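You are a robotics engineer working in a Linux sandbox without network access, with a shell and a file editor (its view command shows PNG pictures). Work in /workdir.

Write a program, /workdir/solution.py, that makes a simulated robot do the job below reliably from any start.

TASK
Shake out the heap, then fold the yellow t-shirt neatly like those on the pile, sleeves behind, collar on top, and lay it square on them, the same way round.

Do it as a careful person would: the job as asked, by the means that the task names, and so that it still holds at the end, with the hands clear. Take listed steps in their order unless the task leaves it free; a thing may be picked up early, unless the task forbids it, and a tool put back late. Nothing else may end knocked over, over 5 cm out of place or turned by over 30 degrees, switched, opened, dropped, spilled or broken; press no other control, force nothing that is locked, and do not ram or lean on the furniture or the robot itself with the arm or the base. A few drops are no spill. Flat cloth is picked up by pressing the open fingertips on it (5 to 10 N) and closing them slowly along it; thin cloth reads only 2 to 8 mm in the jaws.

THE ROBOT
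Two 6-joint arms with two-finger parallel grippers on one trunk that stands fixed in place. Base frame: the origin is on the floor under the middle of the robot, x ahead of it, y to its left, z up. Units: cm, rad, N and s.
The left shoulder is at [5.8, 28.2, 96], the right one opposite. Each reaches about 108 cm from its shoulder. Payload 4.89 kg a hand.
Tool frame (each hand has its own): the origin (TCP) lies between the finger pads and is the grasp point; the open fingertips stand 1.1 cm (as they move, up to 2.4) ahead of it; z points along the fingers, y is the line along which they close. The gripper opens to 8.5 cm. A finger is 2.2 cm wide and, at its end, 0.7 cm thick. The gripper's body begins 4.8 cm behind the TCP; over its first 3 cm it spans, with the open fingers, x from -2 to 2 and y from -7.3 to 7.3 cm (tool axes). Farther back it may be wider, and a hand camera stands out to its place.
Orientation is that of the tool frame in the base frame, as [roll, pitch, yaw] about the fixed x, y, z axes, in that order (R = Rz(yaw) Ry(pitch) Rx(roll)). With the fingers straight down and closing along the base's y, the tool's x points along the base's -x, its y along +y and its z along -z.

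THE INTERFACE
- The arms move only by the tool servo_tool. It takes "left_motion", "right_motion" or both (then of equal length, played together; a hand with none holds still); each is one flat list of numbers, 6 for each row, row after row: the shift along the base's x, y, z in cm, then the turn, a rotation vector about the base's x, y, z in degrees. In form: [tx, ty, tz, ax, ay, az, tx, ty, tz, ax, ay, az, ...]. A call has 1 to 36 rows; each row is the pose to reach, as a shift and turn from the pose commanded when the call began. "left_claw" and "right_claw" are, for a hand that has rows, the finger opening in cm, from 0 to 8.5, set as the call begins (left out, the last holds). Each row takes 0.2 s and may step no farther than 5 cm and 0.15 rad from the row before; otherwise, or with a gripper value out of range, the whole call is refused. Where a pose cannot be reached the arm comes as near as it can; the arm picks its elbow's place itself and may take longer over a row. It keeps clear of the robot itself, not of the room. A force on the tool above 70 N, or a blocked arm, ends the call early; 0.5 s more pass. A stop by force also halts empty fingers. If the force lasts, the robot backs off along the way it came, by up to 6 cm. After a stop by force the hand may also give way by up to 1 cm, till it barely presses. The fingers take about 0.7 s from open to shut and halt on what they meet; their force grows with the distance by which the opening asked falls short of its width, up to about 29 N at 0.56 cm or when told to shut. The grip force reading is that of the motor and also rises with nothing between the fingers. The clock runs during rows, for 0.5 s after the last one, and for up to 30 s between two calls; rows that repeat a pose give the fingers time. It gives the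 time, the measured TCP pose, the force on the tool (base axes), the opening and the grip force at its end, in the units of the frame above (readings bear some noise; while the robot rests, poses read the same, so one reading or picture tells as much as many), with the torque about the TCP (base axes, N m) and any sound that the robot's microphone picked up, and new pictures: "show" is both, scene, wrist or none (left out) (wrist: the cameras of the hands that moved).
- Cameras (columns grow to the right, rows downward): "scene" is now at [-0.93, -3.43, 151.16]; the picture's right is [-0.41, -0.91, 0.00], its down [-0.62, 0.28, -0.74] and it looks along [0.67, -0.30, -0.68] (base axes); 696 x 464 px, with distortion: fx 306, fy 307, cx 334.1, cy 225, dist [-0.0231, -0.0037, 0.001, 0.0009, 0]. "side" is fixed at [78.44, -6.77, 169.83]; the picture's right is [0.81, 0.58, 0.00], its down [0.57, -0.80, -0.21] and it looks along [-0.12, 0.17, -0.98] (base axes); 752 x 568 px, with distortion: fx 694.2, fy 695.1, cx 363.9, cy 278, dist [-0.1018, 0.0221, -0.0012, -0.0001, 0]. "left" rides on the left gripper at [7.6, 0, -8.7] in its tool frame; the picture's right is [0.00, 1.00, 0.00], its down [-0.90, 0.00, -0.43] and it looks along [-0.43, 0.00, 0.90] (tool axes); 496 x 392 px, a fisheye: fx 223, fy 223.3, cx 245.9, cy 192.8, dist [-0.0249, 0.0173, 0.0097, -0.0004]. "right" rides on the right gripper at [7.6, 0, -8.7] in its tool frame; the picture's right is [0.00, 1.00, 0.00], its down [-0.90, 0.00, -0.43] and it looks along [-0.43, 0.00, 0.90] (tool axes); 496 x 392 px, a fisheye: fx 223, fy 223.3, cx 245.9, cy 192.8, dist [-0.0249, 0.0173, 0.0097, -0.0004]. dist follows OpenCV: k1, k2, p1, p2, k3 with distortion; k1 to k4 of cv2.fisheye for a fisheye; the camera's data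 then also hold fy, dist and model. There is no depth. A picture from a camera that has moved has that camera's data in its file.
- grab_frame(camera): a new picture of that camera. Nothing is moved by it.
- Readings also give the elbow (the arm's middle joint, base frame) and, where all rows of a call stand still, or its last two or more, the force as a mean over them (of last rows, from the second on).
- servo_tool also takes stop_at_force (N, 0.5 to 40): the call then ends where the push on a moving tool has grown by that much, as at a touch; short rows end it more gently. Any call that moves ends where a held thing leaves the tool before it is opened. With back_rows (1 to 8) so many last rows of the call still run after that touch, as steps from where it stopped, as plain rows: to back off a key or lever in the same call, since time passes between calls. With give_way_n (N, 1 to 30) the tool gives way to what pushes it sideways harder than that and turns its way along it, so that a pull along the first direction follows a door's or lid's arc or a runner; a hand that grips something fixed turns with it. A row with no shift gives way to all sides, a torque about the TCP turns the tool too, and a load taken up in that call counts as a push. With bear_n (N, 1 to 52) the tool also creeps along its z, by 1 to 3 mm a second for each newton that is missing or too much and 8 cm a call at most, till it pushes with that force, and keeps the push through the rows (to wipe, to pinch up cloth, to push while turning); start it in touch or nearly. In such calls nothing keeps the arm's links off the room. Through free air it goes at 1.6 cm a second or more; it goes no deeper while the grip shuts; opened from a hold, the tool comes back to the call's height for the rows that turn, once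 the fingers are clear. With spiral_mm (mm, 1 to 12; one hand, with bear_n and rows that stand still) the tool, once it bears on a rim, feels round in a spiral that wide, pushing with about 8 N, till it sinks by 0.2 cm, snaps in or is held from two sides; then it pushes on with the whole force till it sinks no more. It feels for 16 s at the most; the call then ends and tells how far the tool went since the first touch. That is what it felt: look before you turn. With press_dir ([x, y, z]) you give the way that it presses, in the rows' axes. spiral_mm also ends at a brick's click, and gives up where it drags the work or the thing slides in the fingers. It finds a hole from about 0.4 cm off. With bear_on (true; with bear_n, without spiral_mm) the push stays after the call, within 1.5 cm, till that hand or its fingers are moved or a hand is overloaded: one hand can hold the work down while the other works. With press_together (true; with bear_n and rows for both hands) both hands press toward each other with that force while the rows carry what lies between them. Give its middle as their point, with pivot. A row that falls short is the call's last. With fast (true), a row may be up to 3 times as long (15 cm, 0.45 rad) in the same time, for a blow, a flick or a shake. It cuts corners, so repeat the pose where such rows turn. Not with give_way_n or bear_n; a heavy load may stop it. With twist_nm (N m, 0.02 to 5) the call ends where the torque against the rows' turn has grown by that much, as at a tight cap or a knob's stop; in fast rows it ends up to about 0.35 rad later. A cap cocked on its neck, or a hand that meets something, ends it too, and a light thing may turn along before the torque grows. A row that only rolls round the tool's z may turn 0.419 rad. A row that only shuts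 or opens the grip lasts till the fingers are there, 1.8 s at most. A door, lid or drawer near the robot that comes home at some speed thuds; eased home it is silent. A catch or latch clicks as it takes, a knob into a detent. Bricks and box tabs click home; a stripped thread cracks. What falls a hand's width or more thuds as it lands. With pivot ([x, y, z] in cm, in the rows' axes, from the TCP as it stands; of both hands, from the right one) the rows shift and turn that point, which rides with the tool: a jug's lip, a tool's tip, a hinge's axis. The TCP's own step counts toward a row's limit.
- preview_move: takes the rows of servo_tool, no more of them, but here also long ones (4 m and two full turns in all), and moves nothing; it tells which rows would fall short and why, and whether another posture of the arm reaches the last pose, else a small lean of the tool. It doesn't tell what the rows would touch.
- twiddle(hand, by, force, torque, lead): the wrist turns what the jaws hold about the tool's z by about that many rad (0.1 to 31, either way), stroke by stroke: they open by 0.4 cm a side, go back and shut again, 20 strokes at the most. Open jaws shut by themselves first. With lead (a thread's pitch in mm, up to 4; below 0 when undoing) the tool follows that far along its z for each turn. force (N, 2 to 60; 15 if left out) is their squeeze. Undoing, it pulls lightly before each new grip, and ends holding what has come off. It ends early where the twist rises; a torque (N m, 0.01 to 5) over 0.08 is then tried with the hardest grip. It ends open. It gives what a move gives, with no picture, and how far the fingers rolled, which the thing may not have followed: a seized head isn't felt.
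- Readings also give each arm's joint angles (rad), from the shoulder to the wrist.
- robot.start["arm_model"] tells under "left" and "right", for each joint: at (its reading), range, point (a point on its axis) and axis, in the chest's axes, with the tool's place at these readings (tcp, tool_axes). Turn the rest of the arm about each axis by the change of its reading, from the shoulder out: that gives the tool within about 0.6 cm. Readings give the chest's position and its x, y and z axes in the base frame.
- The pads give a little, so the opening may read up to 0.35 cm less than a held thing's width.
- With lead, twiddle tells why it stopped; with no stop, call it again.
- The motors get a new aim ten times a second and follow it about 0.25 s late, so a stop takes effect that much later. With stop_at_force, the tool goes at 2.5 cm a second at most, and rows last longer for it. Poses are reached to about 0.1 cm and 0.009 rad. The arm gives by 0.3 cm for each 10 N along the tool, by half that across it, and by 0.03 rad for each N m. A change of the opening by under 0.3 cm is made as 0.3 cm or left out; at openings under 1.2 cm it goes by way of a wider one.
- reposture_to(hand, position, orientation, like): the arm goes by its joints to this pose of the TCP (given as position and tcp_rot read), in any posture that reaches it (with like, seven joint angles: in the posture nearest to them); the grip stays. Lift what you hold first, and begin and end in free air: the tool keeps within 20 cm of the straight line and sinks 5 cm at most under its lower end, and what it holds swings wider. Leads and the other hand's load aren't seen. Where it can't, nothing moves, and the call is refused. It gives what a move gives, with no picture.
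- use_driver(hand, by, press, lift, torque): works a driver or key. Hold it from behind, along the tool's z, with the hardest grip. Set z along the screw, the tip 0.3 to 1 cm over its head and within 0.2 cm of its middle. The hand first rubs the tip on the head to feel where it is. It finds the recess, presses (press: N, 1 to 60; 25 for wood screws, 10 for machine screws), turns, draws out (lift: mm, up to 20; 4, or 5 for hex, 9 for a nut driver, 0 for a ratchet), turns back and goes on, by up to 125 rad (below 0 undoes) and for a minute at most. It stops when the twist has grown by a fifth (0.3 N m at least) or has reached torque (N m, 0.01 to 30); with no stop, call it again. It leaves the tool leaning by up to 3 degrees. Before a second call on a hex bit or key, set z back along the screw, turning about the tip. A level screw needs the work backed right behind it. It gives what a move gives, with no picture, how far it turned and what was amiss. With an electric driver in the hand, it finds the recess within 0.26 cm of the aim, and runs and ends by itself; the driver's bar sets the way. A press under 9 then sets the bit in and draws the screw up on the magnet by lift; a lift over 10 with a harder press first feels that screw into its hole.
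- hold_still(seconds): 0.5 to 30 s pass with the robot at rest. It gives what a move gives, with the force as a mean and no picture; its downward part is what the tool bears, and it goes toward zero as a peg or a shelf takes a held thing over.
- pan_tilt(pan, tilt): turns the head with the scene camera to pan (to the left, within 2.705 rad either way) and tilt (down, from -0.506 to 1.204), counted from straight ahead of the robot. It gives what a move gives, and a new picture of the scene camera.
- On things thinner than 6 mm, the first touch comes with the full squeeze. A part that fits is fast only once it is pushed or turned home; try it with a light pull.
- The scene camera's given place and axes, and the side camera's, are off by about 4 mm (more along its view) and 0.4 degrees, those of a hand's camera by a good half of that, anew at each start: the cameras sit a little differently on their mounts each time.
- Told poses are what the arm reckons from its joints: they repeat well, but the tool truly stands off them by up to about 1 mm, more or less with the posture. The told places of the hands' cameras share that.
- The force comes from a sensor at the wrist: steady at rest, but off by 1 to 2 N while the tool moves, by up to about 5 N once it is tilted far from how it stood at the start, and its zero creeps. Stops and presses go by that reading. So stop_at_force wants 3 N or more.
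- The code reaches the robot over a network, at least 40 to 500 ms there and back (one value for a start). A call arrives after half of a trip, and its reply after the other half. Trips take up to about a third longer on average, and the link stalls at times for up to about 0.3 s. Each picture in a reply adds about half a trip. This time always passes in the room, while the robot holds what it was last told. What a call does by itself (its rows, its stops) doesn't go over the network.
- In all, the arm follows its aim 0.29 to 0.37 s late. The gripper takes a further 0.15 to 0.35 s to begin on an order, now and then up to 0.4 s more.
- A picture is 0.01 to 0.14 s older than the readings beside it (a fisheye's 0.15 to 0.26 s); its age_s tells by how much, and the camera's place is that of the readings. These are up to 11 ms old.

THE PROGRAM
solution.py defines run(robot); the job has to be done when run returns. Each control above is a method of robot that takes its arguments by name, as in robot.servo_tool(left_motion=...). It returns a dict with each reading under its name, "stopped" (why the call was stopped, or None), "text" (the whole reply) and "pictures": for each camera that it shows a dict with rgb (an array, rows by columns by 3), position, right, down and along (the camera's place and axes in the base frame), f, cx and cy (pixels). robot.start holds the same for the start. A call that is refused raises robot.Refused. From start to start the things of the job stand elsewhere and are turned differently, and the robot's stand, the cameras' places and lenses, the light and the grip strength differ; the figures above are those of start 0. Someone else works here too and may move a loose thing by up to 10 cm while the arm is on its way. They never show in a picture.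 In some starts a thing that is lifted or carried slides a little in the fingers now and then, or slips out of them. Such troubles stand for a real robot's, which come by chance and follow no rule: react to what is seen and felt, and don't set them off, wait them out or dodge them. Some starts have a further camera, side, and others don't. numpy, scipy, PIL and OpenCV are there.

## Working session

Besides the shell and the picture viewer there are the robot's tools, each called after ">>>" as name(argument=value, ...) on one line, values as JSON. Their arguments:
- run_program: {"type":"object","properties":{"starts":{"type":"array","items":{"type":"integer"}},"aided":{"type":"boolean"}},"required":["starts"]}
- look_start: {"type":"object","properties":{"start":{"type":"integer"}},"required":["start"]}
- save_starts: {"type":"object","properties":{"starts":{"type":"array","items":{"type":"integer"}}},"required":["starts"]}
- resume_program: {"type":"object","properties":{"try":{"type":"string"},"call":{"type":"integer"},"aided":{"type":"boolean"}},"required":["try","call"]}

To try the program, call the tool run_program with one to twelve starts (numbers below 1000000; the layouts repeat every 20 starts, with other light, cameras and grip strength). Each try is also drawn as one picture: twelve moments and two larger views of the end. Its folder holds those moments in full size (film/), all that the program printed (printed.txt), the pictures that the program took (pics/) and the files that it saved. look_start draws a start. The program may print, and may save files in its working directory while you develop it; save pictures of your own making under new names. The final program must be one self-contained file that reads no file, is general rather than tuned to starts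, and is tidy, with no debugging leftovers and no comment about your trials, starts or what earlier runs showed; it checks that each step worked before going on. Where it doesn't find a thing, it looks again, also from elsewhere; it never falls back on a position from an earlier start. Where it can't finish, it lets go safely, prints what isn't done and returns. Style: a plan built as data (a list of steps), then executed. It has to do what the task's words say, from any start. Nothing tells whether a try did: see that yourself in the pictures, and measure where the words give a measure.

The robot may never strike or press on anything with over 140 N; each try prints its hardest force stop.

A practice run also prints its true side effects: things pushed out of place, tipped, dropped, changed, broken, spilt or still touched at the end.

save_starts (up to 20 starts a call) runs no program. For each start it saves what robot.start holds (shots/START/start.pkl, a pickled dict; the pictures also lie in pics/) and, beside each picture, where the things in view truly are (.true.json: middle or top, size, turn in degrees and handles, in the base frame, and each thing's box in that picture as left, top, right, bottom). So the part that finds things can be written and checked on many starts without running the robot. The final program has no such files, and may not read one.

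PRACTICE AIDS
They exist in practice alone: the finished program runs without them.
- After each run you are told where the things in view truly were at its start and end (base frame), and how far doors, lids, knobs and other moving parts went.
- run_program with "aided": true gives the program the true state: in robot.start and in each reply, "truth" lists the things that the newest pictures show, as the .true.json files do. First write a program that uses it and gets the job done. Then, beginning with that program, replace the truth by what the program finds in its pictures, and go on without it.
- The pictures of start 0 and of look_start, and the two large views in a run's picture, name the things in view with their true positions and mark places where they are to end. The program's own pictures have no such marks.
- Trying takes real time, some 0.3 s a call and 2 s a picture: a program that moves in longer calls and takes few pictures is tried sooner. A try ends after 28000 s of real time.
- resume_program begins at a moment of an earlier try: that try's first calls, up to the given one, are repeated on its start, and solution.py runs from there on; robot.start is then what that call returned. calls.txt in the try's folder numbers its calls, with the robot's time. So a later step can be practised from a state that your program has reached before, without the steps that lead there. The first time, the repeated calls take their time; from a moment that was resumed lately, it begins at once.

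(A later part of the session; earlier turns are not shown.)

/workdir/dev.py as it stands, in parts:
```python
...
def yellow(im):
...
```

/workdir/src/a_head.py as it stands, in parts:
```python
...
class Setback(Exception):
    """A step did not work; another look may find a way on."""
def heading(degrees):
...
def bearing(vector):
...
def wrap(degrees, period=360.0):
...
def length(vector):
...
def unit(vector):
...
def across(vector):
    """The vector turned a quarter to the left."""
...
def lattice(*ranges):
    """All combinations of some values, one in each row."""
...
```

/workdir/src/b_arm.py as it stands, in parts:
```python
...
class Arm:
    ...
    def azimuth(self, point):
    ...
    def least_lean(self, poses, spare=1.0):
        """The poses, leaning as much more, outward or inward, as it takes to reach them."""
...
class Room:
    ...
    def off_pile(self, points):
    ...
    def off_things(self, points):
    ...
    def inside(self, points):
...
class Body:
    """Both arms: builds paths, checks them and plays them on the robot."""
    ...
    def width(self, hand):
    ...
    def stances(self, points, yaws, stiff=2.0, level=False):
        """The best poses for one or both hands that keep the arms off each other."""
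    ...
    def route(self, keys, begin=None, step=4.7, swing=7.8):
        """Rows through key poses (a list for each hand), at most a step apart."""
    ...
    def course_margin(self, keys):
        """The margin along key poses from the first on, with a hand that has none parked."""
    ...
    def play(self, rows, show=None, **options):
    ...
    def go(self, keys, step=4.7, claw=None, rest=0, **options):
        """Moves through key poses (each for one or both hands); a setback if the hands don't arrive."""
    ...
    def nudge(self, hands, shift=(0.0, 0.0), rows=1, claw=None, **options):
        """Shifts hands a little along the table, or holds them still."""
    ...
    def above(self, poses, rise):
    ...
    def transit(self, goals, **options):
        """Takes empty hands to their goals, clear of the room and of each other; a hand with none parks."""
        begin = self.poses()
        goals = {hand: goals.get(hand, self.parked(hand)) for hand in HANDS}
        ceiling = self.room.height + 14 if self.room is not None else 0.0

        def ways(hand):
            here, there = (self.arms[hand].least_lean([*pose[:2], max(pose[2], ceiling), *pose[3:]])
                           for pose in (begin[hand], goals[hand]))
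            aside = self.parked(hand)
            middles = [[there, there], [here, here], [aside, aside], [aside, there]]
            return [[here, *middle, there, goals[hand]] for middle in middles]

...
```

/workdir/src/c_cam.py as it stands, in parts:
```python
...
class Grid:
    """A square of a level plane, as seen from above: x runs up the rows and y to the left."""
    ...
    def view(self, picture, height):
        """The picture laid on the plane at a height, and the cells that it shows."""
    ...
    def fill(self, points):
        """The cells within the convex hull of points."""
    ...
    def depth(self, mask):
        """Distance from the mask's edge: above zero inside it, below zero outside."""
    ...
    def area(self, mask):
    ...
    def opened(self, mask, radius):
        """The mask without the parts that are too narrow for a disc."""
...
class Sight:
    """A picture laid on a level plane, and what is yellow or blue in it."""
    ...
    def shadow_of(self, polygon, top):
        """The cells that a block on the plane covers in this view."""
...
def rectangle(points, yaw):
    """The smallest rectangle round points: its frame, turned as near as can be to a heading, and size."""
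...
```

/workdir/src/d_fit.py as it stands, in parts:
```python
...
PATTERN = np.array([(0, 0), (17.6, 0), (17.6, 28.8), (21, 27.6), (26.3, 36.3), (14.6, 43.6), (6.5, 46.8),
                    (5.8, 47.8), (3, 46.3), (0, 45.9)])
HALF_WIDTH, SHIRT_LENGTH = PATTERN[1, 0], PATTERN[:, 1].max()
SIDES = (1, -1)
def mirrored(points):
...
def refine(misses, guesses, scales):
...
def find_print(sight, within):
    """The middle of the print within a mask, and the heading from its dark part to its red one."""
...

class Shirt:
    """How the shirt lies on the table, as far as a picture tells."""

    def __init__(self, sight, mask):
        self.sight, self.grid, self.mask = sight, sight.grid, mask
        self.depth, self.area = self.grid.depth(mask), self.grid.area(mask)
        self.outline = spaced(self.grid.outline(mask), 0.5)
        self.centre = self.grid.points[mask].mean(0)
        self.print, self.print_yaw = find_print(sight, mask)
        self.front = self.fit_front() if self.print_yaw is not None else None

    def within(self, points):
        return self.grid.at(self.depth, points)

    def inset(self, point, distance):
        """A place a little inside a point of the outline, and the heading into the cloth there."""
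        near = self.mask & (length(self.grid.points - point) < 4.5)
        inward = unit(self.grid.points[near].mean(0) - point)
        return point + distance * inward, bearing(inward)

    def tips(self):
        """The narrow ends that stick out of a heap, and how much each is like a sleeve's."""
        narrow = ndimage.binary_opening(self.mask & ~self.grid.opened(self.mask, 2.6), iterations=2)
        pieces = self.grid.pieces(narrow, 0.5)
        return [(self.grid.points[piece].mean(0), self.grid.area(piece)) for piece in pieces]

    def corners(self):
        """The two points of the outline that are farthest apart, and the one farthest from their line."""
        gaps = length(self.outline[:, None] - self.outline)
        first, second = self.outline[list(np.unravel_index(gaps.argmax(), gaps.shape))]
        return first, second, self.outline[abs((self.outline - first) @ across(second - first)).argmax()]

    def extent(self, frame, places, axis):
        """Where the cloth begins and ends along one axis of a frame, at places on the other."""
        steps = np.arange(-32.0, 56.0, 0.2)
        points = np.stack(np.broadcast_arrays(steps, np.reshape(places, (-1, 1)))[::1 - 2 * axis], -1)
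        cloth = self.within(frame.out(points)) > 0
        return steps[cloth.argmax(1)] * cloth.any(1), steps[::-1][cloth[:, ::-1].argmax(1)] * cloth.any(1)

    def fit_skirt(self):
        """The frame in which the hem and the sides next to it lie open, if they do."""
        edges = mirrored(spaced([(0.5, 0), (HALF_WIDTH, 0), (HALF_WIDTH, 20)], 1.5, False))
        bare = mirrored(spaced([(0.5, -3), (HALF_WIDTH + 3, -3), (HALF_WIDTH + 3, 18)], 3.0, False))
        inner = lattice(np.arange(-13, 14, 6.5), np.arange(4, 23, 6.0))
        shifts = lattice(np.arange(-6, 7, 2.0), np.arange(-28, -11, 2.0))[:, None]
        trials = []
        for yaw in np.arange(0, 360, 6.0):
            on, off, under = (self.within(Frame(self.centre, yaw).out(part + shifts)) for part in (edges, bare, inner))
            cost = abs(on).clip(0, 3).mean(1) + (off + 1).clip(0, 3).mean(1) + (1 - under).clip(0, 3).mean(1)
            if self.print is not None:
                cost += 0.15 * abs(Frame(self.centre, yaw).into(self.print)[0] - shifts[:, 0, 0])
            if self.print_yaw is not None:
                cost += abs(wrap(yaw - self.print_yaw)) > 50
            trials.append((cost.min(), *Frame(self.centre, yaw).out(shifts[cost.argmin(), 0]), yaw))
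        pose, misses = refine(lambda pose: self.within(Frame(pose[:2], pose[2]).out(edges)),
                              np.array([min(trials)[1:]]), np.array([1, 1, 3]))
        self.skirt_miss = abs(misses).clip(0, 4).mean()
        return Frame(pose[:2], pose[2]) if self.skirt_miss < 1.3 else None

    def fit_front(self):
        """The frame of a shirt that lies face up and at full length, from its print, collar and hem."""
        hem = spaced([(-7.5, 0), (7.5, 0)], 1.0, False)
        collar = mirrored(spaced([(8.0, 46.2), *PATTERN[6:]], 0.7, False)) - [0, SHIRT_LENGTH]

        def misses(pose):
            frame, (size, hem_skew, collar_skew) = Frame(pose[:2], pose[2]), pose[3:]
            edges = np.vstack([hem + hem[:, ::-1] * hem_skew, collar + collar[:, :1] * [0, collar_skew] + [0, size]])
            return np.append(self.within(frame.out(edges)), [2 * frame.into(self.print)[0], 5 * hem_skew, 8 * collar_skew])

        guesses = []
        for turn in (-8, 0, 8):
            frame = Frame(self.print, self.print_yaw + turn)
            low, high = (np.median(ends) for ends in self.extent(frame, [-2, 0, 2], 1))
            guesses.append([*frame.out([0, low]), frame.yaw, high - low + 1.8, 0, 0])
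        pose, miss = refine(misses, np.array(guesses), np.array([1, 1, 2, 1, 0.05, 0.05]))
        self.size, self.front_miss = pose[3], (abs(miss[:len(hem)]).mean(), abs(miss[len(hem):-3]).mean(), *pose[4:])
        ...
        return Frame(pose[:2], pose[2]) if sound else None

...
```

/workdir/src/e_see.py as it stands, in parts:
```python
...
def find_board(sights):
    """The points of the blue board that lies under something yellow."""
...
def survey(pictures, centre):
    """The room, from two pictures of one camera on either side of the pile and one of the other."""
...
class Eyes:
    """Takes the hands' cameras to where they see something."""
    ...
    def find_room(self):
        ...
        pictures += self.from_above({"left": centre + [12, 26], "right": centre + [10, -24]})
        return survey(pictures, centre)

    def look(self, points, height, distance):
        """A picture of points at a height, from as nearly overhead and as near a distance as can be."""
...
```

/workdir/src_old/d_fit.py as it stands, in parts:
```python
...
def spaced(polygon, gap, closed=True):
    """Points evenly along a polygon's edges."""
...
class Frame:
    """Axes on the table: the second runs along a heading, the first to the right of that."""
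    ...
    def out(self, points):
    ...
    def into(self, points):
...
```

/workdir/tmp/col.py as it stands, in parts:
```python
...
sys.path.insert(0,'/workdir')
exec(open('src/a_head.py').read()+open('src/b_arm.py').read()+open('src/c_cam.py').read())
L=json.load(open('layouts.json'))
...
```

View /workdir/tmp/a.png

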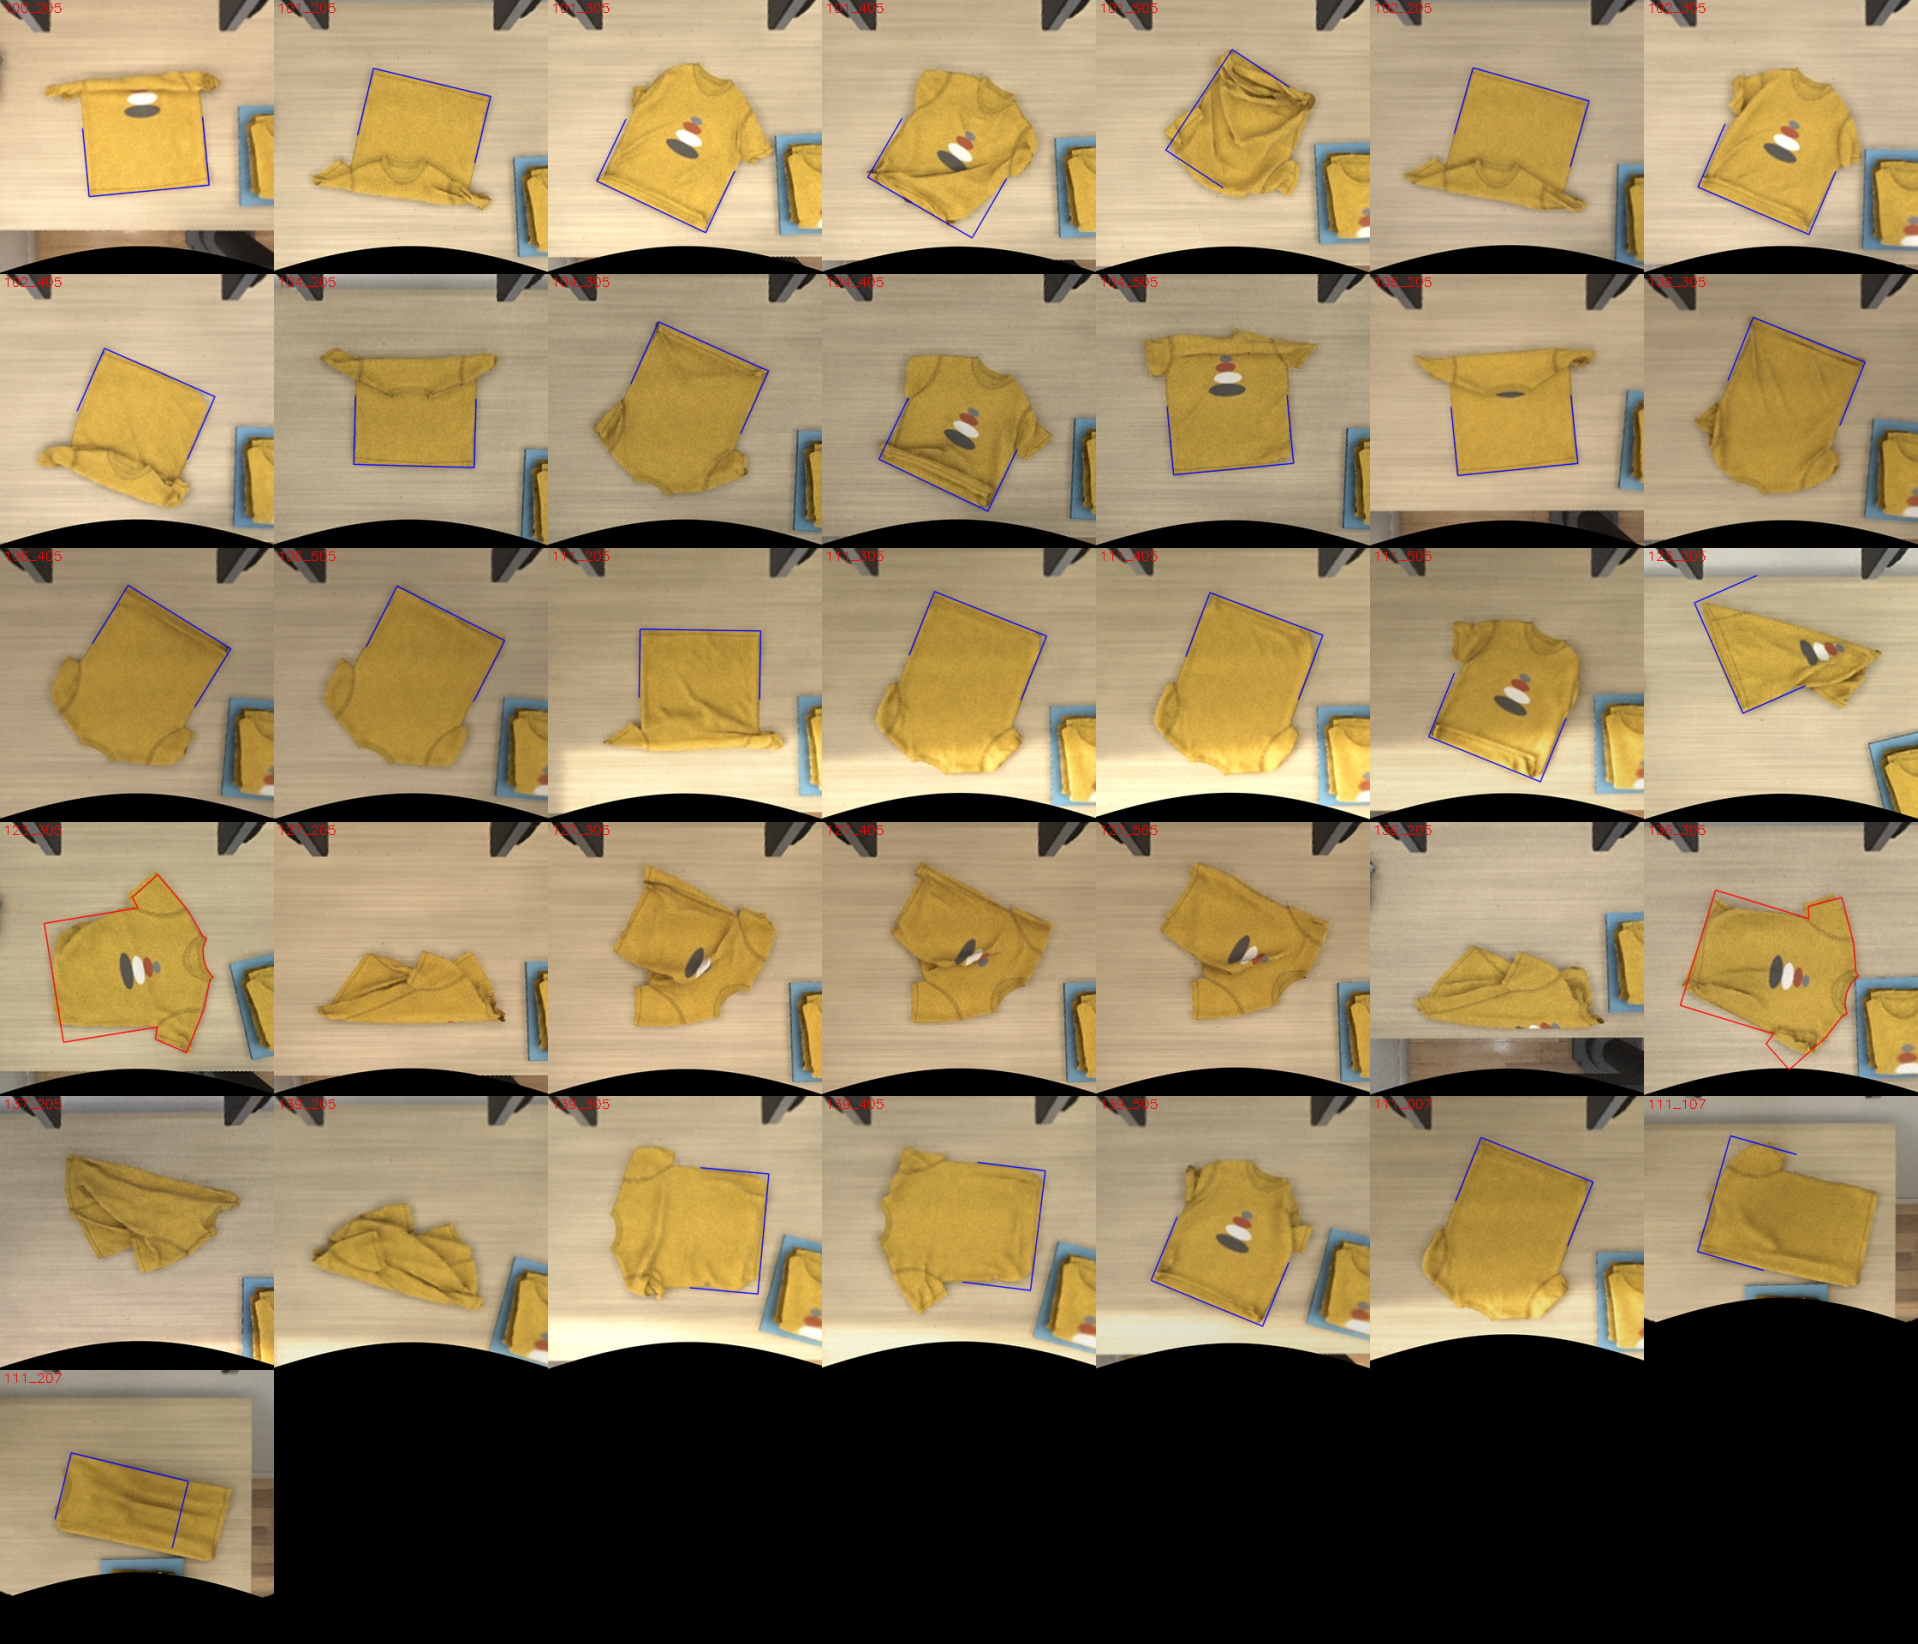

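```bash
cd /workdir; python3 - <<'E'
import re
p='src/d_fit.py'; s=open(p).read()
i=s.index("class Shirt:")
s=s[:i]+'''class Shirt:
    """How the shirt lies on the table, as far as a picture tells."""

    def __init__(self, sight, mask):
        self.sight, self.grid, self.mask = sight, sight.grid, mask
        self.depth, self.area = self.grid.depth(mask), self.grid.area(mask)
        self.outline = spaced(self.grid.outline(mask), 0.5)
        self.centre = self.grid.points[mask].mean(0)
        self.print, self.print_yaw = find_print(sight, mask)
        self.front, self.size, self.flat = self.fit_front() if self.print_yaw is not None else (None, 0.0, False)

    def within(self, points):
        return self.grid.at(self.depth, points)

    def inset(self, point, distance):
        """A place a little inside a point of the outline, and the heading into the cloth there."""
        near = self.mask & (length(self.grid.points - point) < 4.5)
        inward = unit(self.grid.points[near].mean(0) - point)
        return point + distance * inward, bearing(inward)

    def tips(self):
        """The middles and areas of the narrow ends that stick out of a heap."""
        narrow = ndimage.binary_opening(self.mask & ~self.grid.opened(self.mask, 2.6), iterations=2)
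        return [(self.grid.points[piece].mean(0), self.grid.area(piece)) for piece in self.grid.pieces(narrow, 0.4)]

    def corners(self):
        """The two points of the outline that are farthest apart, and the one farthest from their line."""
        gaps = length(self.outline[:, None] - self.outline)
        first, second = self.outline[list(np.unravel_index(gaps.argmax(), gaps.shape))]
        return first, second, self.outline[abs((self.outline - first) @ across(second - first)).argmax()]

    def extent(self, frame, places, axis):
        """Where the cloth begins and ends along one axis of a frame, at places on the other."""
        steps = np.arange(-32.0, 56.0, 0.2)
        points = np.stack(np.broadcast_arrays(steps, np.reshape(places, (-1, 1)))[::1 - 2 * axis], -1)
        cloth = self.within(frame.out(points)) > 0
        return steps[cloth.argmax(1)] * cloth.any(1), steps[::-1][cloth[:, ::-1].argmax(1)] * cloth.any(1)

    def fit_skirt(self):
        """The frame in which the hem and the sides next to it lie open, if they do."""
        edges = mirrored(spaced([(0.5, 0), (HALF_WIDTH, 0), (HALF_WIDTH, 20)], 1.5, False))
        bare = mirrored(spaced([(0.5, -3), (HALF_WIDTH + 3, -3), (HALF_WIDTH + 3, 18)], 3.0, False))
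        inner = lattice(np.arange(-13, 14, 6.5), np.arange(4, 23, 6.0))
        shifts = lattice(np.arange(-6, 7, 2.0), np.arange(-28, -11, 2.0))[:, None]
        trials = []
        for yaw in np.arange(0, 360, 6.0):
            frame = Frame(self.centre, yaw)
            on, off, under = (self.within(frame.out(part + shifts)) for part in (edges, bare, inner))
            cost = abs(on).clip(0, 3).mean(1) + (off + 1).clip(0, 3).mean(1) + (1 - under).clip(0, 3).mean(1)
            if self.print is not None:
                cost += 0.15 * abs(frame.into(self.print)[0] - shifts[:, 0, 0])
            if self.print_yaw is not None:
                cost += abs(wrap(yaw - self.print_yaw)) > 50
            trials.append((cost.min(), *frame.out(shifts[cost.argmin(), 0]), yaw))
        pose, misses = refine(lambda pose: self.within(Frame(pose[:2], pose[2]).out(edges)),
                              np.array([min(trials)[1:]]), np.array([1, 1, 3]))
        found = self.area > 1080 and abs(misses).clip(0, 4).mean() < (1.4 if self.area > 1450 else 0.85)
        return Frame(pose[:2], pose[2]) if found else None

    def fit_front(self):
        """For a shirt that lies face up: its frame (from print, collar and hem), its length, and if it is flat."""
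        hem = spaced([(-7.5, 0), (7.5, 0)], 1.0, False)
        collar = mirrored(spaced([(8.0, 46.2), *PATTERN[6:]], 0.7, False)) - [0, SHIRT_LENGTH]

        def misses(pose):
            frame, (size, hem_skew, collar_skew) = Frame(pose[:2], pose[2]), pose[3:]
            edges = np.vstack([hem + hem[:, ::-1] * hem_skew, collar + collar[:, :1] * [0, collar_skew] + [0, size]])
            priors = [2 * frame.into(self.print)[0], 5 * hem_skew, 8 * collar_skew]
            return np.append(self.within(frame.out(edges)), priors)

        guesses = []
        for turn in (-8, 0, 8):
            frame = Frame(self.print, self.print_yaw + turn)
            low, high = (np.median(ends) for ends in self.extent(frame, [-2, 0, 2], 1))
            guesses.append([*frame.out([0, low]), frame.yaw, high - low + 1.8, 0, 0])
        pose, miss = refine(misses, np.array(guesses), np.array([1, 1, 2, 1, 0.05, 0.05]))
        if pose[3] < 30 or abs(miss).mean() > 0.6 or abs(pose[4:]).max() > 0.4:
            return None, 0.0, False
        flat = abs(pose[3] - SHIRT_LENGTH) < 2.8 and abs(miss).mean() < 0.35 and abs(pose[4:]).max() < 0.22
        return Frame(pose[:2], pose[2]), pose[3], flat

    def edge(self, side):
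        """A side's edge as a line (its distance from the middle at hem and collar), and its greatest bulge."""
        levels = np.linspace(2.5, self.size - 5.5, 40)
        distances = side * self.extent(self.front, levels, 0)[int(side > 0)]
        line = np.polyfit(levels, distances, 1)
        return np.polyval(line, [0, self.size]), abs(distances - np.polyval(line, levels)).max()
'''
open(p,'w').write(s)

p='src/e_see.py'; s=open(p).read()
s=s.replace('''        return survey(pictures, centre)
''','''        self.body.room, sights = survey(pictures, centre)
        return sights
''')
s+='''
    def cloth_in(self, sight):
        """The largest piece of yellow cloth that lies beside the pile, with its print."""
        room, grid = self.body.room, sight.grid
        pile = sight.shadow_of(room.board.out(box(room.board_size)), room.pile_top + 1)
        pieces = grid.pieces(sight.yellow & ~pile & (room.inside(grid.points) > -12), 70)
        if not pieces:
            return None
        return ndimage.binary_fill_holes(ndimage.binary_closing(pieces[0], iterations=2))

    def find_shirt(self, outline):
        """Looks where the shirt should be, and elsewhere till the whole of it is in view."""
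        room = self.body.room
        places = [[(room.front + room.back) / 2, y] for y in np.linspace(room.right + 20, min(room.left - 20, 95), 3)]
        for attempt in range(7):
            picture = self.look(outline, room.height, 26 + 4 * min(attempt, 3))
            grid = Grid((outline.min(0) + outline.max(0)) / 2, 48, 4)
            sight = Sight(grid, picture, room.height + 0.3)
            mask = self.cloth_in(sight)
            if mask is None:
                outline = places[attempt % 3] + box([60, 60])
                continue
            framed = np.pad(sight.seen[1:-1, 1:-1], 1)
            if grid.depth(framed)[mask].min() > 0.7:
                return Shirt(sight, mask)
            outline = spaced(grid.outline(grid.depth(mask) > -5), 6.0)
        raise Setback("the shirt is not to be seen")

    def view_pile(self):
        """Measures the pile from overhead: its frame (toward the collars), its size, and the print on top."""
        room = self.body.room
        for distance in (24, 36):
            picture = self.look(room.board.out(box(room.board_size + distance - 18)), room.pile_top, distance)
            grid = Grid(room.board.origin, 30, 5)
            points = find_board([Sight(grid, picture, room.height + 0.8)])
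            if points is not None:
                board, size = rectangle(points, room.board.yaw)
                if abs(size - room.board_size).max() < 2.5:
                    room.board = board
                    break
        sight = Sight(grid, picture, room.pile_top - 0.8)
        pieces = [piece for piece in grid.pieces(grid.opened(sight.yellow, 0.5), 100)
                  if room.off_pile(grid.points[piece].mean(0)) < 0]
        if not pieces:
            raise Setback("the pile is not to be seen")
        spots = room.board.into(grid.points[pieces[0]])
        low, high = np.percentile(spots, [0.4, 99.6], 0)
        mark, _ = find_print(sight, grid.fill(grid.points[pieces[0]]))
        turned = mark is not None and room.board.into(mark)[1] > (low[1] + high[1]) / 2
        return Frame(room.board.out((low + high) / 2), room.board.yaw + 180 * turned), high - low, mark

    def still_there(self, shirt, hand, point):
        """Whether a hand that hangs over a point sees the cloth there as it lay."""
        grid = Grid(point, 7, 3)
        sight = Sight(grid, self.picture(hand), self.body.room.height + 0.3)
        cells = sight.seen & (shirt.within(grid.points) > 1.0) & (length(grid.points - point) < 7)
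        return grid.area(cells) < 6 or sight.yellow[cells].mean() > 0.55
'''
open(p,'w').write(s)
p='src/b_arm.py'; s=open(p).read()
s=s.replace("self.room.height + 14 if","self.room.height + 17 if")
open(p,'w').write(s)
E
cat > src/f_act.py <<'E'

# ---------------------------------------------------------------- handling cloth

PRESS = 7.0      # N on the open fingertips
HOLDING = 0.12   # the least opening with cloth in the fingers
TIPS = 2.8       # how high the TCP is when the fingertips touch


@dataclass
class Move:
    """Pinching the cloth, lifting it and laying it down so that it takes the shape of a model."""
    points: np.ndarray        # where to pinch
    closings: list            # the headings along which the fingers close
    marks: np.ndarray         # the same points in the model
    outline: np.ndarray       # the model's outline
    course: list              # the hands' way down: how far back over the cloth, and how high
    carry: float = 0.0        # the height at which it hangs free; none if part of it stays on the table
    sequel: object = None     # how awkward the next move is, given a map from the model to the table
    target: Frame = None      # where the model is to lie, if that is not left free
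    opening: float = 4.0
    slide: tuple = (0.0, 0.0)  # shift of the hands while they close
    stretch: float = 0.0      # how much wider than the marks the hands go: till taut, if the cloth hangs free
    shake: bool = False
    pace: float = 3.3         # cm a row while laying
    cost: float = 0.0


@dataclass
class Way:
    """How a move is made: the pinches, and where the hands end, with the cloth to one side of their line."""
    pinches: dict
    centre: np.ndarray
    angle: float
    side: float
    span: float
    place: Frame


class Hands:
    """Plans and makes moves."""

    def __init__(self, body, eyes):
        self.body, self.eyes, self.room = body, eyes, body.room
        self.touches = []

    def strain(self, hand, points, height, most_lean):
        """The cost of taking a hand to points: a little for leaning, much for being out of reach."""
        reach = [self.body.arms[hand].reach(points, self.room.height + TIPS + height, lean) for lean in (0, most_lean)]
        wall = points[..., 0] - self.room.back + 7
        return 8 / (height + 10) * (1 - reach[0]).clip(0) + 10 * (np.maximum(1 - reach[1], wall)).clip(0)

    def crossing(self, left, right):
        """The cost of one hand being ahead of the other."""
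        natural = 90 + sum(arm.azimuth((left + right) / 2) for arm in self.body.arms.values()) / 2
        turned = abs(wrap(bearing(left - right) - natural))
        return 0.05 * (turned - 40).clip(0) + 0.5 * (turned - 105).clip(0)

    def effort(self, left, right, either_way=False):
        """How awkward it is to pinch at two points."""
        cost = self.strain("left", left, 0, 42) + self.strain("right", right, 0, 42) + self.crossing(left, right)
        return np.minimum(cost, self.effort(right, left)) if either_way else cost

    def places(self, move, marks):
        """Where the hands can end a move: cost, their centre, and the heading from the right to the left one."""
        room, middle = self.room, np.mean(list(marks.values()), 0)
        along = bearing(marks["left"] - marks["right"]) if len(marks) == 2 else 0.0
        if move.target is not None:
            return [(0.0, move.target.out(middle), 90 + wrap(move.target.yaw + along - 180))]
        centres = lattice(np.arange(room.front + 2, room.back - 5, 2.0), np.arange(room.right + 2, room.left, 2.0))
        centres = centres[np.min([self.strain(hand, centres, 0, 60) for hand in marks], 0) < 40]
        grid = Grid([room.back - 40, room.right + 70], 130, 1)
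        things, edges = room.off_things(grid.points), room.inside(grid.points)
        outline, side = spaced(move.outline, 3.5), self.side(move, marks)
        found = []
        for angle in np.arange(-22.5, 203, 7.5) if len(marks) == 2 else np.arange(-180, 180, 10.0):
            turn = Frame([0, 0], angle - along + 90)
            ends = {hand: centres + turn.out(mark - middle) for hand, mark in marks.items()}
            back, height = move.course[0]
            cost = sum(self.strain(hand, end, 2, 60) + self.strain(hand, end + back * side * across(heading(angle)),
                                                                    height, 80) for hand, end in ends.items())
            cost += self.crossing(ends["left"], ends["right"]) if len(marks) == 2 else 0.0
            best = np.argsort(cost)[:700]
            cost, spots = cost[best], centres[best]
            cells = grid.cells(spots[:, None] + turn.out(outline - middle)).round().astype(int).clip(0, grid.size - 1)
            gap, over = things[cells[..., 0], cells[..., 1]].min(1), (2 - edges[cells[..., 0], cells[..., 1]]).clip(0)
            cost += 0.3 * (8 - gap).clip(0) + 8 * (3.5 - gap).clip(0) + 8 * over.mean(1) + 0.8 * over.max(1)
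            if move.sequel:
                cost += move.sequel(lambda point: spots + turn.out(point - middle))
            found += [(cost[k], spots[k], angle) for k in np.argsort(cost)[[0, 6]]]
        return sorted(found, key=lambda place: place[0])[:8]

    @staticmethod
    def side(move, marks):
        """To which side of the hands' line the cloth trails."""
        line = marks["left"] - marks["right"] if len(marks) == 2 else heading(0.0)
        return np.sign(across(line) @ (np.mean(move.outline, 0) - np.mean(list(marks.values()), 0)))

    def pinches(self, points, yaws):
        """Poses whose fingertips touch points, and what they cost in lean and twist."""
        body = self.body
        poses = body.stances({hand: [*point, self.room.height + TIPS + 0.1] for hand, point in points.items()},
                             yaws, 1.2, level=True)
        for pose in poses.values():
            pose[:2] -= 1.6 * np.sin(np.radians(length(pose[4:]))) * unit(pose[4:])
        cost = sum(0.12 * abs(pose[3] - yaws[hand]) + 0.06 * length(pose[4:]) for hand, pose in poses.items())
        return poses, cost + 20 * max(-body.course_margin([body.above(poses, 9), poses]), 0)

    def grasps(self, move):
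        """Which hand can take which point and how it is turned: marks, poses and cost."""
        count = len(move.points)
        for hands in itertools.permutations(HANDS, count):
            points = dict(zip(hands, move.points))
            if sum(self.strain(hand, point, 0, 48) for hand, point in points.items()) > 60:
                continue
            azimuths = {hand: self.body.arms[hand].azimuth(point) for hand, point in points.items()}
            choices = []
            for flips in itertools.product((90, -90), repeat=count):
                yaws = {hand: azimuths[hand] + wrap(closing + flip - azimuths[hand])
                        for hand, closing, flip in zip(hands, move.closings, flips)}
                poses, cost = self.pinches(points, yaws)
                if cost < 40:
                    choices.append((poses, cost))
            if choices:
                yield dict(zip(hands, np.asarray(move.marks, float))), choices

    @staticmethod
    def line(poses):
        """The centre of the hands and the heading from the right one to the left."""
        places = [pose[:2] for pose in poses.values()]
        if len(poses) == 1:
            return places[0], next(iter(poses.values()))[3]
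        return np.mean(places, 0), 90 + wrap(bearing(poses["left"][:2] - poses["right"][:2]) - 90)

    def holding(self, way, centre, angle, height, span):
        """The poses of the hands that hold the cloth, each turned with their line as far as it can."""
        turn = angle - self.line(way.pinches)[1]
        points = {hand: [*(centre + self.body.arms[hand].side * span / 2 * heading(angle)),
                         self.room.height + TIPS + height] for hand in way.pinches}
        yaws = {hand: pose[3] + turn for hand, pose in way.pinches.items()}
        return self.body.stances(points, yaws, 0.4 if height > 15 else 0.9)

    def lifting(self, move, way):
        """Key poses from the pinch to where the cloth hangs free, over the place that it is to take."""
        if not move.carry:
            return []
        centre, angle = self.line(way.pinches)
        span = 2 * length(next(iter(way.pinches.values()))[:2] - centre)
        back = move.course[0][0] * (0.6 if move.shake or move.stretch else 1.0)
        shift = way.centre + back * way.side * across(heading(way.angle)) - centre
        first = next((share for share in (0.0, 0.25, 0.5) if all(self.body.arms[hand].reach(
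            pose[:2] + share * shift, pose[2] + move.carry, 50) > 0 for hand, pose in way.pinches.items())), 0.7)
        stages = [(0.1 * first, 0.0, 7.0), (first, 0.0, 0.9 * move.carry)]
        stages += [(first + (1 - first) * share, share, move.carry)
                   for share in np.linspace(0, 1, int(abs(way.angle - angle) / 25) + 2)[1:]]
        return [self.holding(way, centre + moved * shift, angle + turned * (way.angle - angle), height, span)
                for moved, turned, height in stages]

    def laying(self, move, way):
        trail = way.side * across(heading(way.angle))
        return [self.holding(way, way.centre + back * trail, way.angle, height, way.span) for back, height in move.course]

    def plan(self, moves):
        """The easiest of some moves and the way to make it, or None if the arms can make none."""
        options = []
        for move in moves:
            for marks, choices in self.grasps(move):
                pair = len(marks) == 2
                middle, side = np.mean(list(marks.values()), 0), self.side(move, marks)
                line = marks["left"] - marks["right"] if pair else np.zeros(2)
                for (cost, centre, angle), (poses, strain) in itertools.product(self.places(move, marks), choices):
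                    turn = angle - self.line(poses)[1]
                    for hand, pose in poses.items():
                        arm = self.body.arms[hand]
                        roll = max(abs(pose[3] - arm.azimuth(pose)), abs(pose[3] + turn - arm.azimuth(centre)))
                        strain += 0.01 * roll + 0.15 * max(roll - 130, 0)
                    place = Frame([0, 0], angle - bearing(line) + 90)
                    way = Way(poses, centre, angle, side, length(line), Frame(centre - place.out(middle), place.yaw))
                    options.append((move.cost + cost + strain + 0.015 * abs(turn), move, way))
        best = None
        for cost, move, way in sorted(options, key=lambda option: option[0])[:14]:
            if best is not None and cost > best[0] - 1:
                break
            margin = self.body.course_margin([way.pinches, *self.lifting(move, way), *self.laying(move, way)])
            cost += 25 * max(-margin, 0)
            if margin > -1.2 and (best is None or cost < best[0]):
                best = cost, move, way
        return best and best[1:]

    def pinch(self, poses, slide):
        """From just above, presses the open fingertips on the cloth and closes them along it."""
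        body, room = self.body, self.room
        bias = np.mean([body.state[hand + "_ft_force"][2] for hand in poses])
        press = dict(bear_n=float(np.clip(PRESS + bias, 3, 12)), press_dir=[0, 0, -1])
        body.go([body.above(poses, 0.0 if self.touches else 1.4)], step=3.2)
        body.nudge(poses, rows=2 if self.touches else 8, **press)
        body.nudge(poses, slide, rows=6, claw=0.0, **press)
        pressing = [hand for hand in poses if body.state[hand + "_ft_force"][2] - bias > 3]
        self.touches += [body.pose(hand)[2] - TIPS for hand in pressing]
        if self.touches:
            room.pile_top += min(self.touches) - room.height
            room.height = min(self.touches)

    def held(self):
        return [hand for hand in HANDS if HOLDING < self.body.width(hand) < 2.0]

    def check_grip(self, hands):
        if set(hands) - set(self.held()):
            raise Setback("the cloth is not in the fingers")

    def pull_taut(self, most):
        """Moves the hands apart till the cloth between them is taut; gives the distance to keep."""
        body = self.body
        poses = body.poses()
        line = poses["left"][:2] - poses["right"][:2]
        shift = max(most - length(line), 1.0) / 2 * np.array([*unit(line), 0, 0, 0, 0])
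        keys = {hand: [body.arms[hand].least_lean(pose + body.arms[hand].side * shift)] for hand, pose in poses.items()}
        body.play(body.route(keys, step=max(length(shift) / 35, 0.45)), stop_at_force=3.5)
        return length(body.pose("left")[:2] - body.pose("right")[:2]) - 1.0

    def shake(self, hands):
        poses = self.body.poses(hands)
        centre, angle = self.line(poses)
        way = across(heading(angle)) if len(poses) == 2 else unit(centre)
        swing = np.array([*(-6.0 * np.sign(way @ centre) * way), -3.5, 0, 0, 0])
        beats = np.array([1, 2, 1, 0, 1, 2, 1, 0, 1, 0, 0])[:, None]
        for size in (1.0, 0.5):
            rows = {hand: pose + size * beats * swing for hand, pose in poses.items()}
            if self.body.margin(rows) > -1.0:
                self.body.play(rows, fast=True)
                return

    def let_go(self, hands, opening):
        self.body.nudge(hands, claw=opening)
        self.body.go([self.body.above(self.body.poses(hands), 9.0)])

    def lay(self, move, way):
        keys = self.laying(move, way)
        if move.carry:
            self.body.go(keys[:1], step=1.3 * move.pace, rest=2)
            self.check_grip(way.pinches)
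        self.body.go(keys[bool(move.carry):], step=move.pace)
        self.let_go(way.pinches, move.opening)

    def make(self, shirt, move, way):
        """Makes a move, checking on the way that the cloth is where it was seen and is in the fingers."""
        body, hands = self.body, list(way.pinches)
        body.transit(body.above(way.pinches, 9.0), claw=move.opening, rest=1, show="wrist")
        if not all(self.eyes.still_there(shirt, hand, pose[:2]) for hand, pose in way.pinches.items()):
            raise Setback("the shirt has been moved")
        slide = move.slide if any(move.slide) else 0.3 * heading(move.closings[0])
        self.pinch(way.pinches, slide)
        self.check_grip(hands)
        if move.carry:
            body.go(self.lifting(move, way), step=1.35 * move.pace)
            self.check_grip(hands)
        if move.stretch:
            way.span = self.pull_taut(way.span + move.stretch) if move.carry else way.span + move.stretch
        if move.shake:
            self.shake(hands)
            self.check_grip(hands)
        self.lay(move, way)
E
cat > src/g_job.py <<'E'

# ---------------------------------------------------------------- the job

FOLD = np.array([10.0, 9.0])   # how far from the middle a side is folded, at the hem and at the collar
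CONE = np.array([(0, -2), (9, 20), (8, 44), (-9, 44), (-10, 20)])
MOST_MOVES = 24


def trailing(run, drop):
    """The course that lays out cloth which hangs down by `drop` over a distance `run`."""
    return [(run, drop + 1), (run - 3, run - 1), (5, 5.2), (0, 1.2)]


def folding_effort(hands, place):
    """How awkward tucking the sides and lifting the strip are, with the shirt at a place."""
    tucks = [hands.effort(place(np.array([side * 9, 43])), place(np.array([side * 10, 2])), True) for side in SIDES]
    return tucks, hands.effort(place(np.array([-9, 23])), place(np.array([9, 23])))


def draping(hands, point, closing, cost=0.0):
    """One hand lifts the shirt, shakes it and drapes it at full length."""
    def sequel(place):
        return hands.effort(place(np.array([0, 41])), place(np.zeros(2)))

    return Move(np.array([point]), [closing], np.zeros((1, 2)), CONE, trailing(48, 50), 56.0, sequel,
                shake=True, pace=3.5, cost=cost)


def shake_out(job, shirt):
    tips = shirt.tips() or [(corner, 1.0) for corner in shirt.corners()]
    nearest = min(tip[0] for tip, _ in tips)
    ranked = sorted(tips, key=lambda tip: 0.5 * (tip[0][0] - nearest) - min(tip[1], 4.0))
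    moves = []
    for rank, (tip, _) in enumerate(ranked[:3]):
        inward = unit(shirt.centre - tip)
        if job.room.off_pile(tip) > 2.5:
            moves.append(draping(job.hands, tip + 1.0 * inward, bearing(inward) + 90, 40.0 * rank))
    return moves


def spread(job, shirt):
    """Both hands take the ends of the draped shirt, or two corners of a half open one."""
    first, second, third = shirt.corners()
    if length(first - second) < 33:
        return []

    def sequel(place):
        sides = [job.hands.effort(place(np.array([side * 23, 34])), place(np.array([side * 16, 1])), True)
                 for side in SIDES]
        return 0.5 * np.minimum(*sides) + 0.5 * job.hands.effort(place(np.array([-16, 1])), place(np.array([16, 1])))

    def holding(ends, marks, outline, run, drop, stretch, cost):
        points, inwards = zip(*(shirt.inset(end, 1.8) for end in ends))
        return Move(np.array(points), np.add(inwards, 90), np.array(marks), outline, trailing(run, drop), drop + 8,
                    sequel, stretch=stretch, shake=True, cost=cost)

    if shirt.area < 760:
        ends = sorted([first, second], key=lambda end: -(end - shirt.centre) @ across(shirt.centre))
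        outline = mirrored([(17.6, 0), (17.6, 28), (27, 31), (27, 36)])
        return [holding(ends, [(-25, 34), (25, 34)], outline, run, 34, 5, 34 - run) for run in (34, 29)]
    outline = mirrored([(20, -2), (22, 36)])
    return [holding(ends[::order], [(-17, 34), (17, 34)], outline, 36, 42, 14, 0)
            for ends in ([first, third], [second, third]) if length(ends[0] - ends[1]) > 15 for order in (1, -1)]


def lay_flat(job, shirt):
    """Both hands take the hem, or one side from hem to sleeve, and lay the shirt face up."""
    frame = shirt.fit_skirt() or shirt.front
    if frame is None:
        return []
    across_it, up = frame.into(shirt.outline).T
    face = -1 if shirt.print is None and up.max() > 41 else 1
    hems = {side: shirt.outline[np.argmax(side * across_it - 1.1 * up)] for side in SIDES}

    def sequel(place):
        tucks, lift = folding_effort(job.hands, place)
        return np.minimum(*tucks) + 0.3 * lift

    def holding(ends, insets, marks, outline, run, drop, cost):
        points = np.array([shirt.inset(end, inset)[0] for end, inset in zip(ends, insets)])
        return Move(points, [bearing(points[0] - points[1]) + 90] * 2, np.array(marks) * [face, 1], outline * [face, 1],
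                    trailing(run, drop), drop + 7, sequel, stretch=7, shake=True, cost=cost)

    moves = []
    if face > 0:
        outline = mirrored([(17.6, 0), (17.6, 26), (22, 34), (14, 44), (6, 48)])
        moves.append(holding([hems[-1], hems[1]], (2.4, 2.4), [(-15.8, 1.7), (15.8, 1.7)], outline, 45, 45, HEM_COST))
    for side in SIDES:
        sleeve = shirt.outline[np.argmax(side * across_it + 0.2 * up - 50 * (up < 24))]
        outline = np.array([(17.6, 0), (17.6, 27), (26.3, 34), (26.3, 37), (6, 48), (-6, 48), (-19, 41), (-17.6, 0)])
        moves += [holding([hems[side], sleeve], (2.4, 2.2), [(side * 15.8, 1.7), (side * 24, 35)], outline * [side, 1],
                          run, 43, 0.8 * (39 - run)) for run in (39, 33)]
    return moves


def tucked(shirt, side):
    """Whether a side of a flat shirt is folded under along a straight line at the right place."""
    line, bulge = shirt.edge(side)
    return bulge < 1.3 and abs(line - FOLD - 0.5).max() < 1.9


def fold_line(shirt, side, distances):
    """Where to pinch, near hem and shoulder, to fold a side at distances from the middle."""
    spots = []
    for end, level in enumerate((2.4, shirt.size - 4.6)):
        edge = side * shirt.extent(shirt.front, level, 0)[int(side > 0)][0]
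        aside = side * min(distances[end], edge - 1.0)
        spots.append((aside, shirt.extent(shirt.front, aside, 1)[end][0] + (2.4, -2.4)[end]))
    spots = np.array(spots)
    return spots if spots[0, 1] < 6.5 and spots[1, 1] > shirt.size - 8 and min(side * spots[:, 0]) > 6.5 else None


def tuck_first_side(job, shirt):
    """Lifted along the fold and laid down again, the shirt drags that side and its sleeve under itself."""
    moves = []
    for side in SIDES if shirt.flat else ():
        marks = fold_line(shirt, side, FOLD)
        if marks is None:
            continue

        def sequel(place, side=side):
            tucks, lift = folding_effort(job.hands, place)
            return tucks[SIDES.index(-side)] + 1.3 * lift

        outline = np.array([(11, 0), (10, 46), (6, 48), (-6, 48), (-22, 39), (-22, 29), (-17.6, 27), (-17.6, 0)])
        course = [(29, 35), (24, 22), (14, 9), (10, 4.5), (5, 3.2), (0, 1.0)]
        moves.append(Move(shirt.front.out(marks), [shirt.front.yaw + 90] * 2, marks, outline * [side, 1], course, 42.0,
                          sequel, opening=3.0, stretch=5.5, pace=2.6, cost=6.0 * tucked(shirt, side)))
    return moves


def tuck_second_side(job, shirt):
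    """The other fold is lifted just enough for its side to swing under."""
    for side in SIDES if shirt.flat else ():
        if tucked(shirt, -side) and shirt.edge(side)[0][0] > 13:
            spots = fold_line(shirt, side, FOLD - 0.5 * (shirt.edge(-side)[0] - FOLD - 0.5))
            if spots is None:
                continue
            outline = mirrored([(FOLD[0], 0), (FOLD[1], SHIRT_LENGTH)])
            course = [(4.3, 6), (15.3, 15.5), (12.3, 9), (9.3, 4.5), (4.3, 3.2), (0, 1.0)]
            return [Move(shirt.front.out(spots), [shirt.front.yaw + 90] * 2, spots - [0.7 * side, 0], outline, course,
                         target=shirt.front, opening=3.0, slide=tuple(-1.3 * side * shirt.front.axes[0]),
                         stretch=2.0, pace=2.2)]
    return []


def fold_onto_pile(job, shirt):
    """Lifted by the middle of both edges, the strip folds in half; it is trailed onto the pile chest up."""
    if not (shirt.flat and all(tucked(shirt, side) for side in SIDES)):
        return []
    pile, size, _ = job.pile = job.eyes.view_pile()
    left, right = (shirt.edge(side)[0] for side in (-1, 1))
    hem, collar = shirt.front.out(np.column_stack([(right - left) / 2, [0, shirt.size]]))
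    strip = Frame(hem + (shirt.size / 2 - 0.9) * unit(collar - hem), bearing(collar - hem))
    low, high = (np.median(ends) for ends in shirt.extent(strip, [-1, 0, 1], 0))
    inset, turn, opening = F_GRIP
    spots = np.array([(low + inset, 0), (high - inset, 0)])
    rise = job.room.pile_top - job.room.height
    course = [(back, height + rise) for back, height in ((27, 26), (24, 21.6), (14, 13), (5, 5), (0, 1.9))]
    return [Move(strip.out(spots), [strip.yaw + turn] * 2, spots - spots.mean(0), box([20, 24]) + [0, 11], course,
                 26 + rise, target=Frame(pile.out([0, -10.9]), pile.yaw), opening=opening, pace=2.3)]


@dataclass
class Step:
    name: str
    moves: object   # the moves that would do this step; none if the shirt is not ready for it
    tries: int      # how often it is tried before the job goes back to an earlier step


PLAN = [
    Step("shake out the heap", shake_out, MOST_MOVES),
    Step("spread the shirt", spread, 3),
    Step("lay it flat, face up", lay_flat, 3),
    Step("fold one side and its sleeve behind", tuck_first_side, 3),
    Step("fold the other side behind", tuck_second_side, 3),
    Step("fold it in half onto the pile", fold_onto_pile, 3),
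]
HEM_COST = -4.0
F_GRIP = (1.1, 0, 3.5)


class Job:
    """Works through the plan: after each move a look at the shirt tells which step it is ready for."""

    def __init__(self, robot):
        self.body = Body(robot)
        self.eyes = Eyes(self.body)
        self.room = self.hands = self.pile = None
        self.tried, self.reached = [0] * len(PLAN), 0

    def begin(self):
        """Finds the table, the pile and the heap."""
        sights = self.eyes.find_room()
        self.room, self.hands = self.body.room, Hands(self.body, self.eyes)
        found = [(sight.grid, self.eyes.cloth_in(sight)) for sight in sights]
        middles = [grid.points[mask].mean(0) for grid, mask in found if mask is not None]
        return (np.median(middles, 0) if middles else self.room.board.origin + [30, 0]) + box([32, 32])

    def choose(self, shirt):
        """The latest step of the plan that the shirt is ready for and that the arms can do."""
        for number, step in reversed(list(enumerate(PLAN))):
            if self.tried[number] < step.tries and (number == 0 or self.tried[0]):
                choice = self.hands.plan(step.moves(self, shirt))
                if choice:
                    return number, *choice
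        raise Setback("the shirt is out of reach")

    def recover(self):
        """After a setback, cloth that still hangs from a hand is draped on the table."""
        body, hands = self.body, self.hands
        held = [hand for hand in hands.held() if body.pose(hand)[2] > self.room.height + 8][:1]
        free = [hand for hand in HANDS if hand not in held]
        hands.let_go(free, 4.0)
        for hand in held:
            pose = body.pose(hand)
            move = draping(hands, pose[:2], pose[3] + 90)
            _, centre, angle = hands.places(move, {hand: move.marks[0]})[0]
            way = Way({hand: pose}, centre, angle, 1.0, 0.0, Frame(centre, angle + 90))
            body.transit({hand: hands.lifting(move, way)[-1][hand]})
            hands.lay(move, way)
            return way.place.out(move.outline)

    def lies_well(self):
        """Whether the shirt lies within the pile's edges, with its print where theirs is."""
        (pile, size, mark), (top, top_size, top_mark) = self.pile, self.eyes.view_pile()
        beyond = abs(pile.into(top.origin)) + (top_size - size) / 2
        return beyond.max() < 3.0 and top_mark is not None

    def work(self):
        outline = self.begin()
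        for _ in range(MOST_MOVES):
            shirt = self.eyes.find_shirt(outline)
            outline = spaced(shirt.outline, 6.0)
            number, move, way = self.choose(shirt)
            self.reached = number
            if number < 2:
                self.tried[number + 1:] = [0] * (len(PLAN) - number - 1)
            self.tried[number] += 1
            try:
                self.hands.make(shirt, move, way)
                outline = way.place.out(move.outline)
                if number == len(PLAN) - 1:
                    return self.lies_well()
            except Setback as setback:
                print(f"{PLAN[number].name}: {setback}")
                draped = self.recover()
                outline = outline if draped is None else draped
        return False


def run(robot):
    job = Job(robot)
    try:
        if job.work():
            return
    except Setback as setback:
        print(setback)
    print("Not done:", "; ".join(step.name for step in PLAN[job.reached:]))
E
cat > tmp/u4.py <<'E'
import os,glob
os.chdir('/workdir/tmp'); exec(open('/workdir/devx.py').read())
for d in sorted(glob.glob('/workdir/runs/008_start*')):
    p,tr,c=pickle.load(open(d+'/heap.pkl','rb')); T=[t for t in tr if t['name']=='yellow t-shirt'][0]
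    g=Grid(c,20,4); s=Sight(g,p,74.3); m=ndimage.binary_fill_holes(ndimage.binary_closing(g.pieces(s.yellow,70)[0],iterations=2)); sh=Shirt(s,m)
    tips=sh.tips(); n=min(t[0] for t,_ in tips); tip=np.array(T['own_corners'][2][:2])
    print(d[-7:],int(sh.area),[(round(0.5*(t[0]-n)-min(a,4),1),round(a,1),(t-tip).round(1).tolist()) for t,a in sorted(tips,key=lambda t:0.5*(t[0][0]-n)-min(t[1],4))][:3])
E
python3 tmp/u4.py | sed 's/np.float64//g'
```

```text
_start0 295 [((-1.8), (1.8), [-0.3, -0.3]), ((5.1), (6.9), [18.0, 7.0])]
start10 289 [((-1.1), (1.1), [-0.8, 0.2]), ((5.2), (3.6), [16.7, -4.6]), ((5.7), (6.0), [18.6, 0.9])]
start12 298 [((-1.9), (1.9), [-0.7, -0.1]), ((5.7), (8.1), [18.7, 2.3])]
start13 311 [((-0.8), (0.8), [-1.0, 0.6])]
start14 301 [((-1.9), (1.9), [-0.7, 0.0]), ((-0.1), (6.2), [7.0, 14.9]), ((5.4), (3.3), [16.6, 8.6])]
start15 312 [((-1.8), (1.8), [-0.3, 0.1]), ((5.8), (4.5), [19.3, 1.1])]
start17 305 [((-1.3), (1.3), [-0.2, 0.4]), ((5.6), (5.7), [19.1, -2.4])]
start18 287 [((-1.1), (1.1), [-0.4, -0.1]), ((5.2), (3.3), [16.7, -6.2]), ((5.6), (6.3), [18.9, -0.5])]
start19 307 [((-2.2), (2.2), [-0.7, -0.5]), ((-1.4), (1.4), [-0.6, 4.3]), ((4.6), (6.6), [16.5, 9.5])]
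_start5 312 [((-1.1), (1.1), [-0.9, 0.1]), ((5.7), (4.6), [18.6, 4.1])]
_start8 313 [((-1.4), (1.4), [-0.4, 0.1]), ((1.9), (5.1), [11.5, 12.9]), ((3.4), (0.8), [8.1, 9.9])]
_start9 298 [((-1.5), (1.5), [-0.2, 0.2]), ((5.8), (25.4), [19.4, 1.6]), ((7.3), (1.4), [17.2, -7.6])]
```

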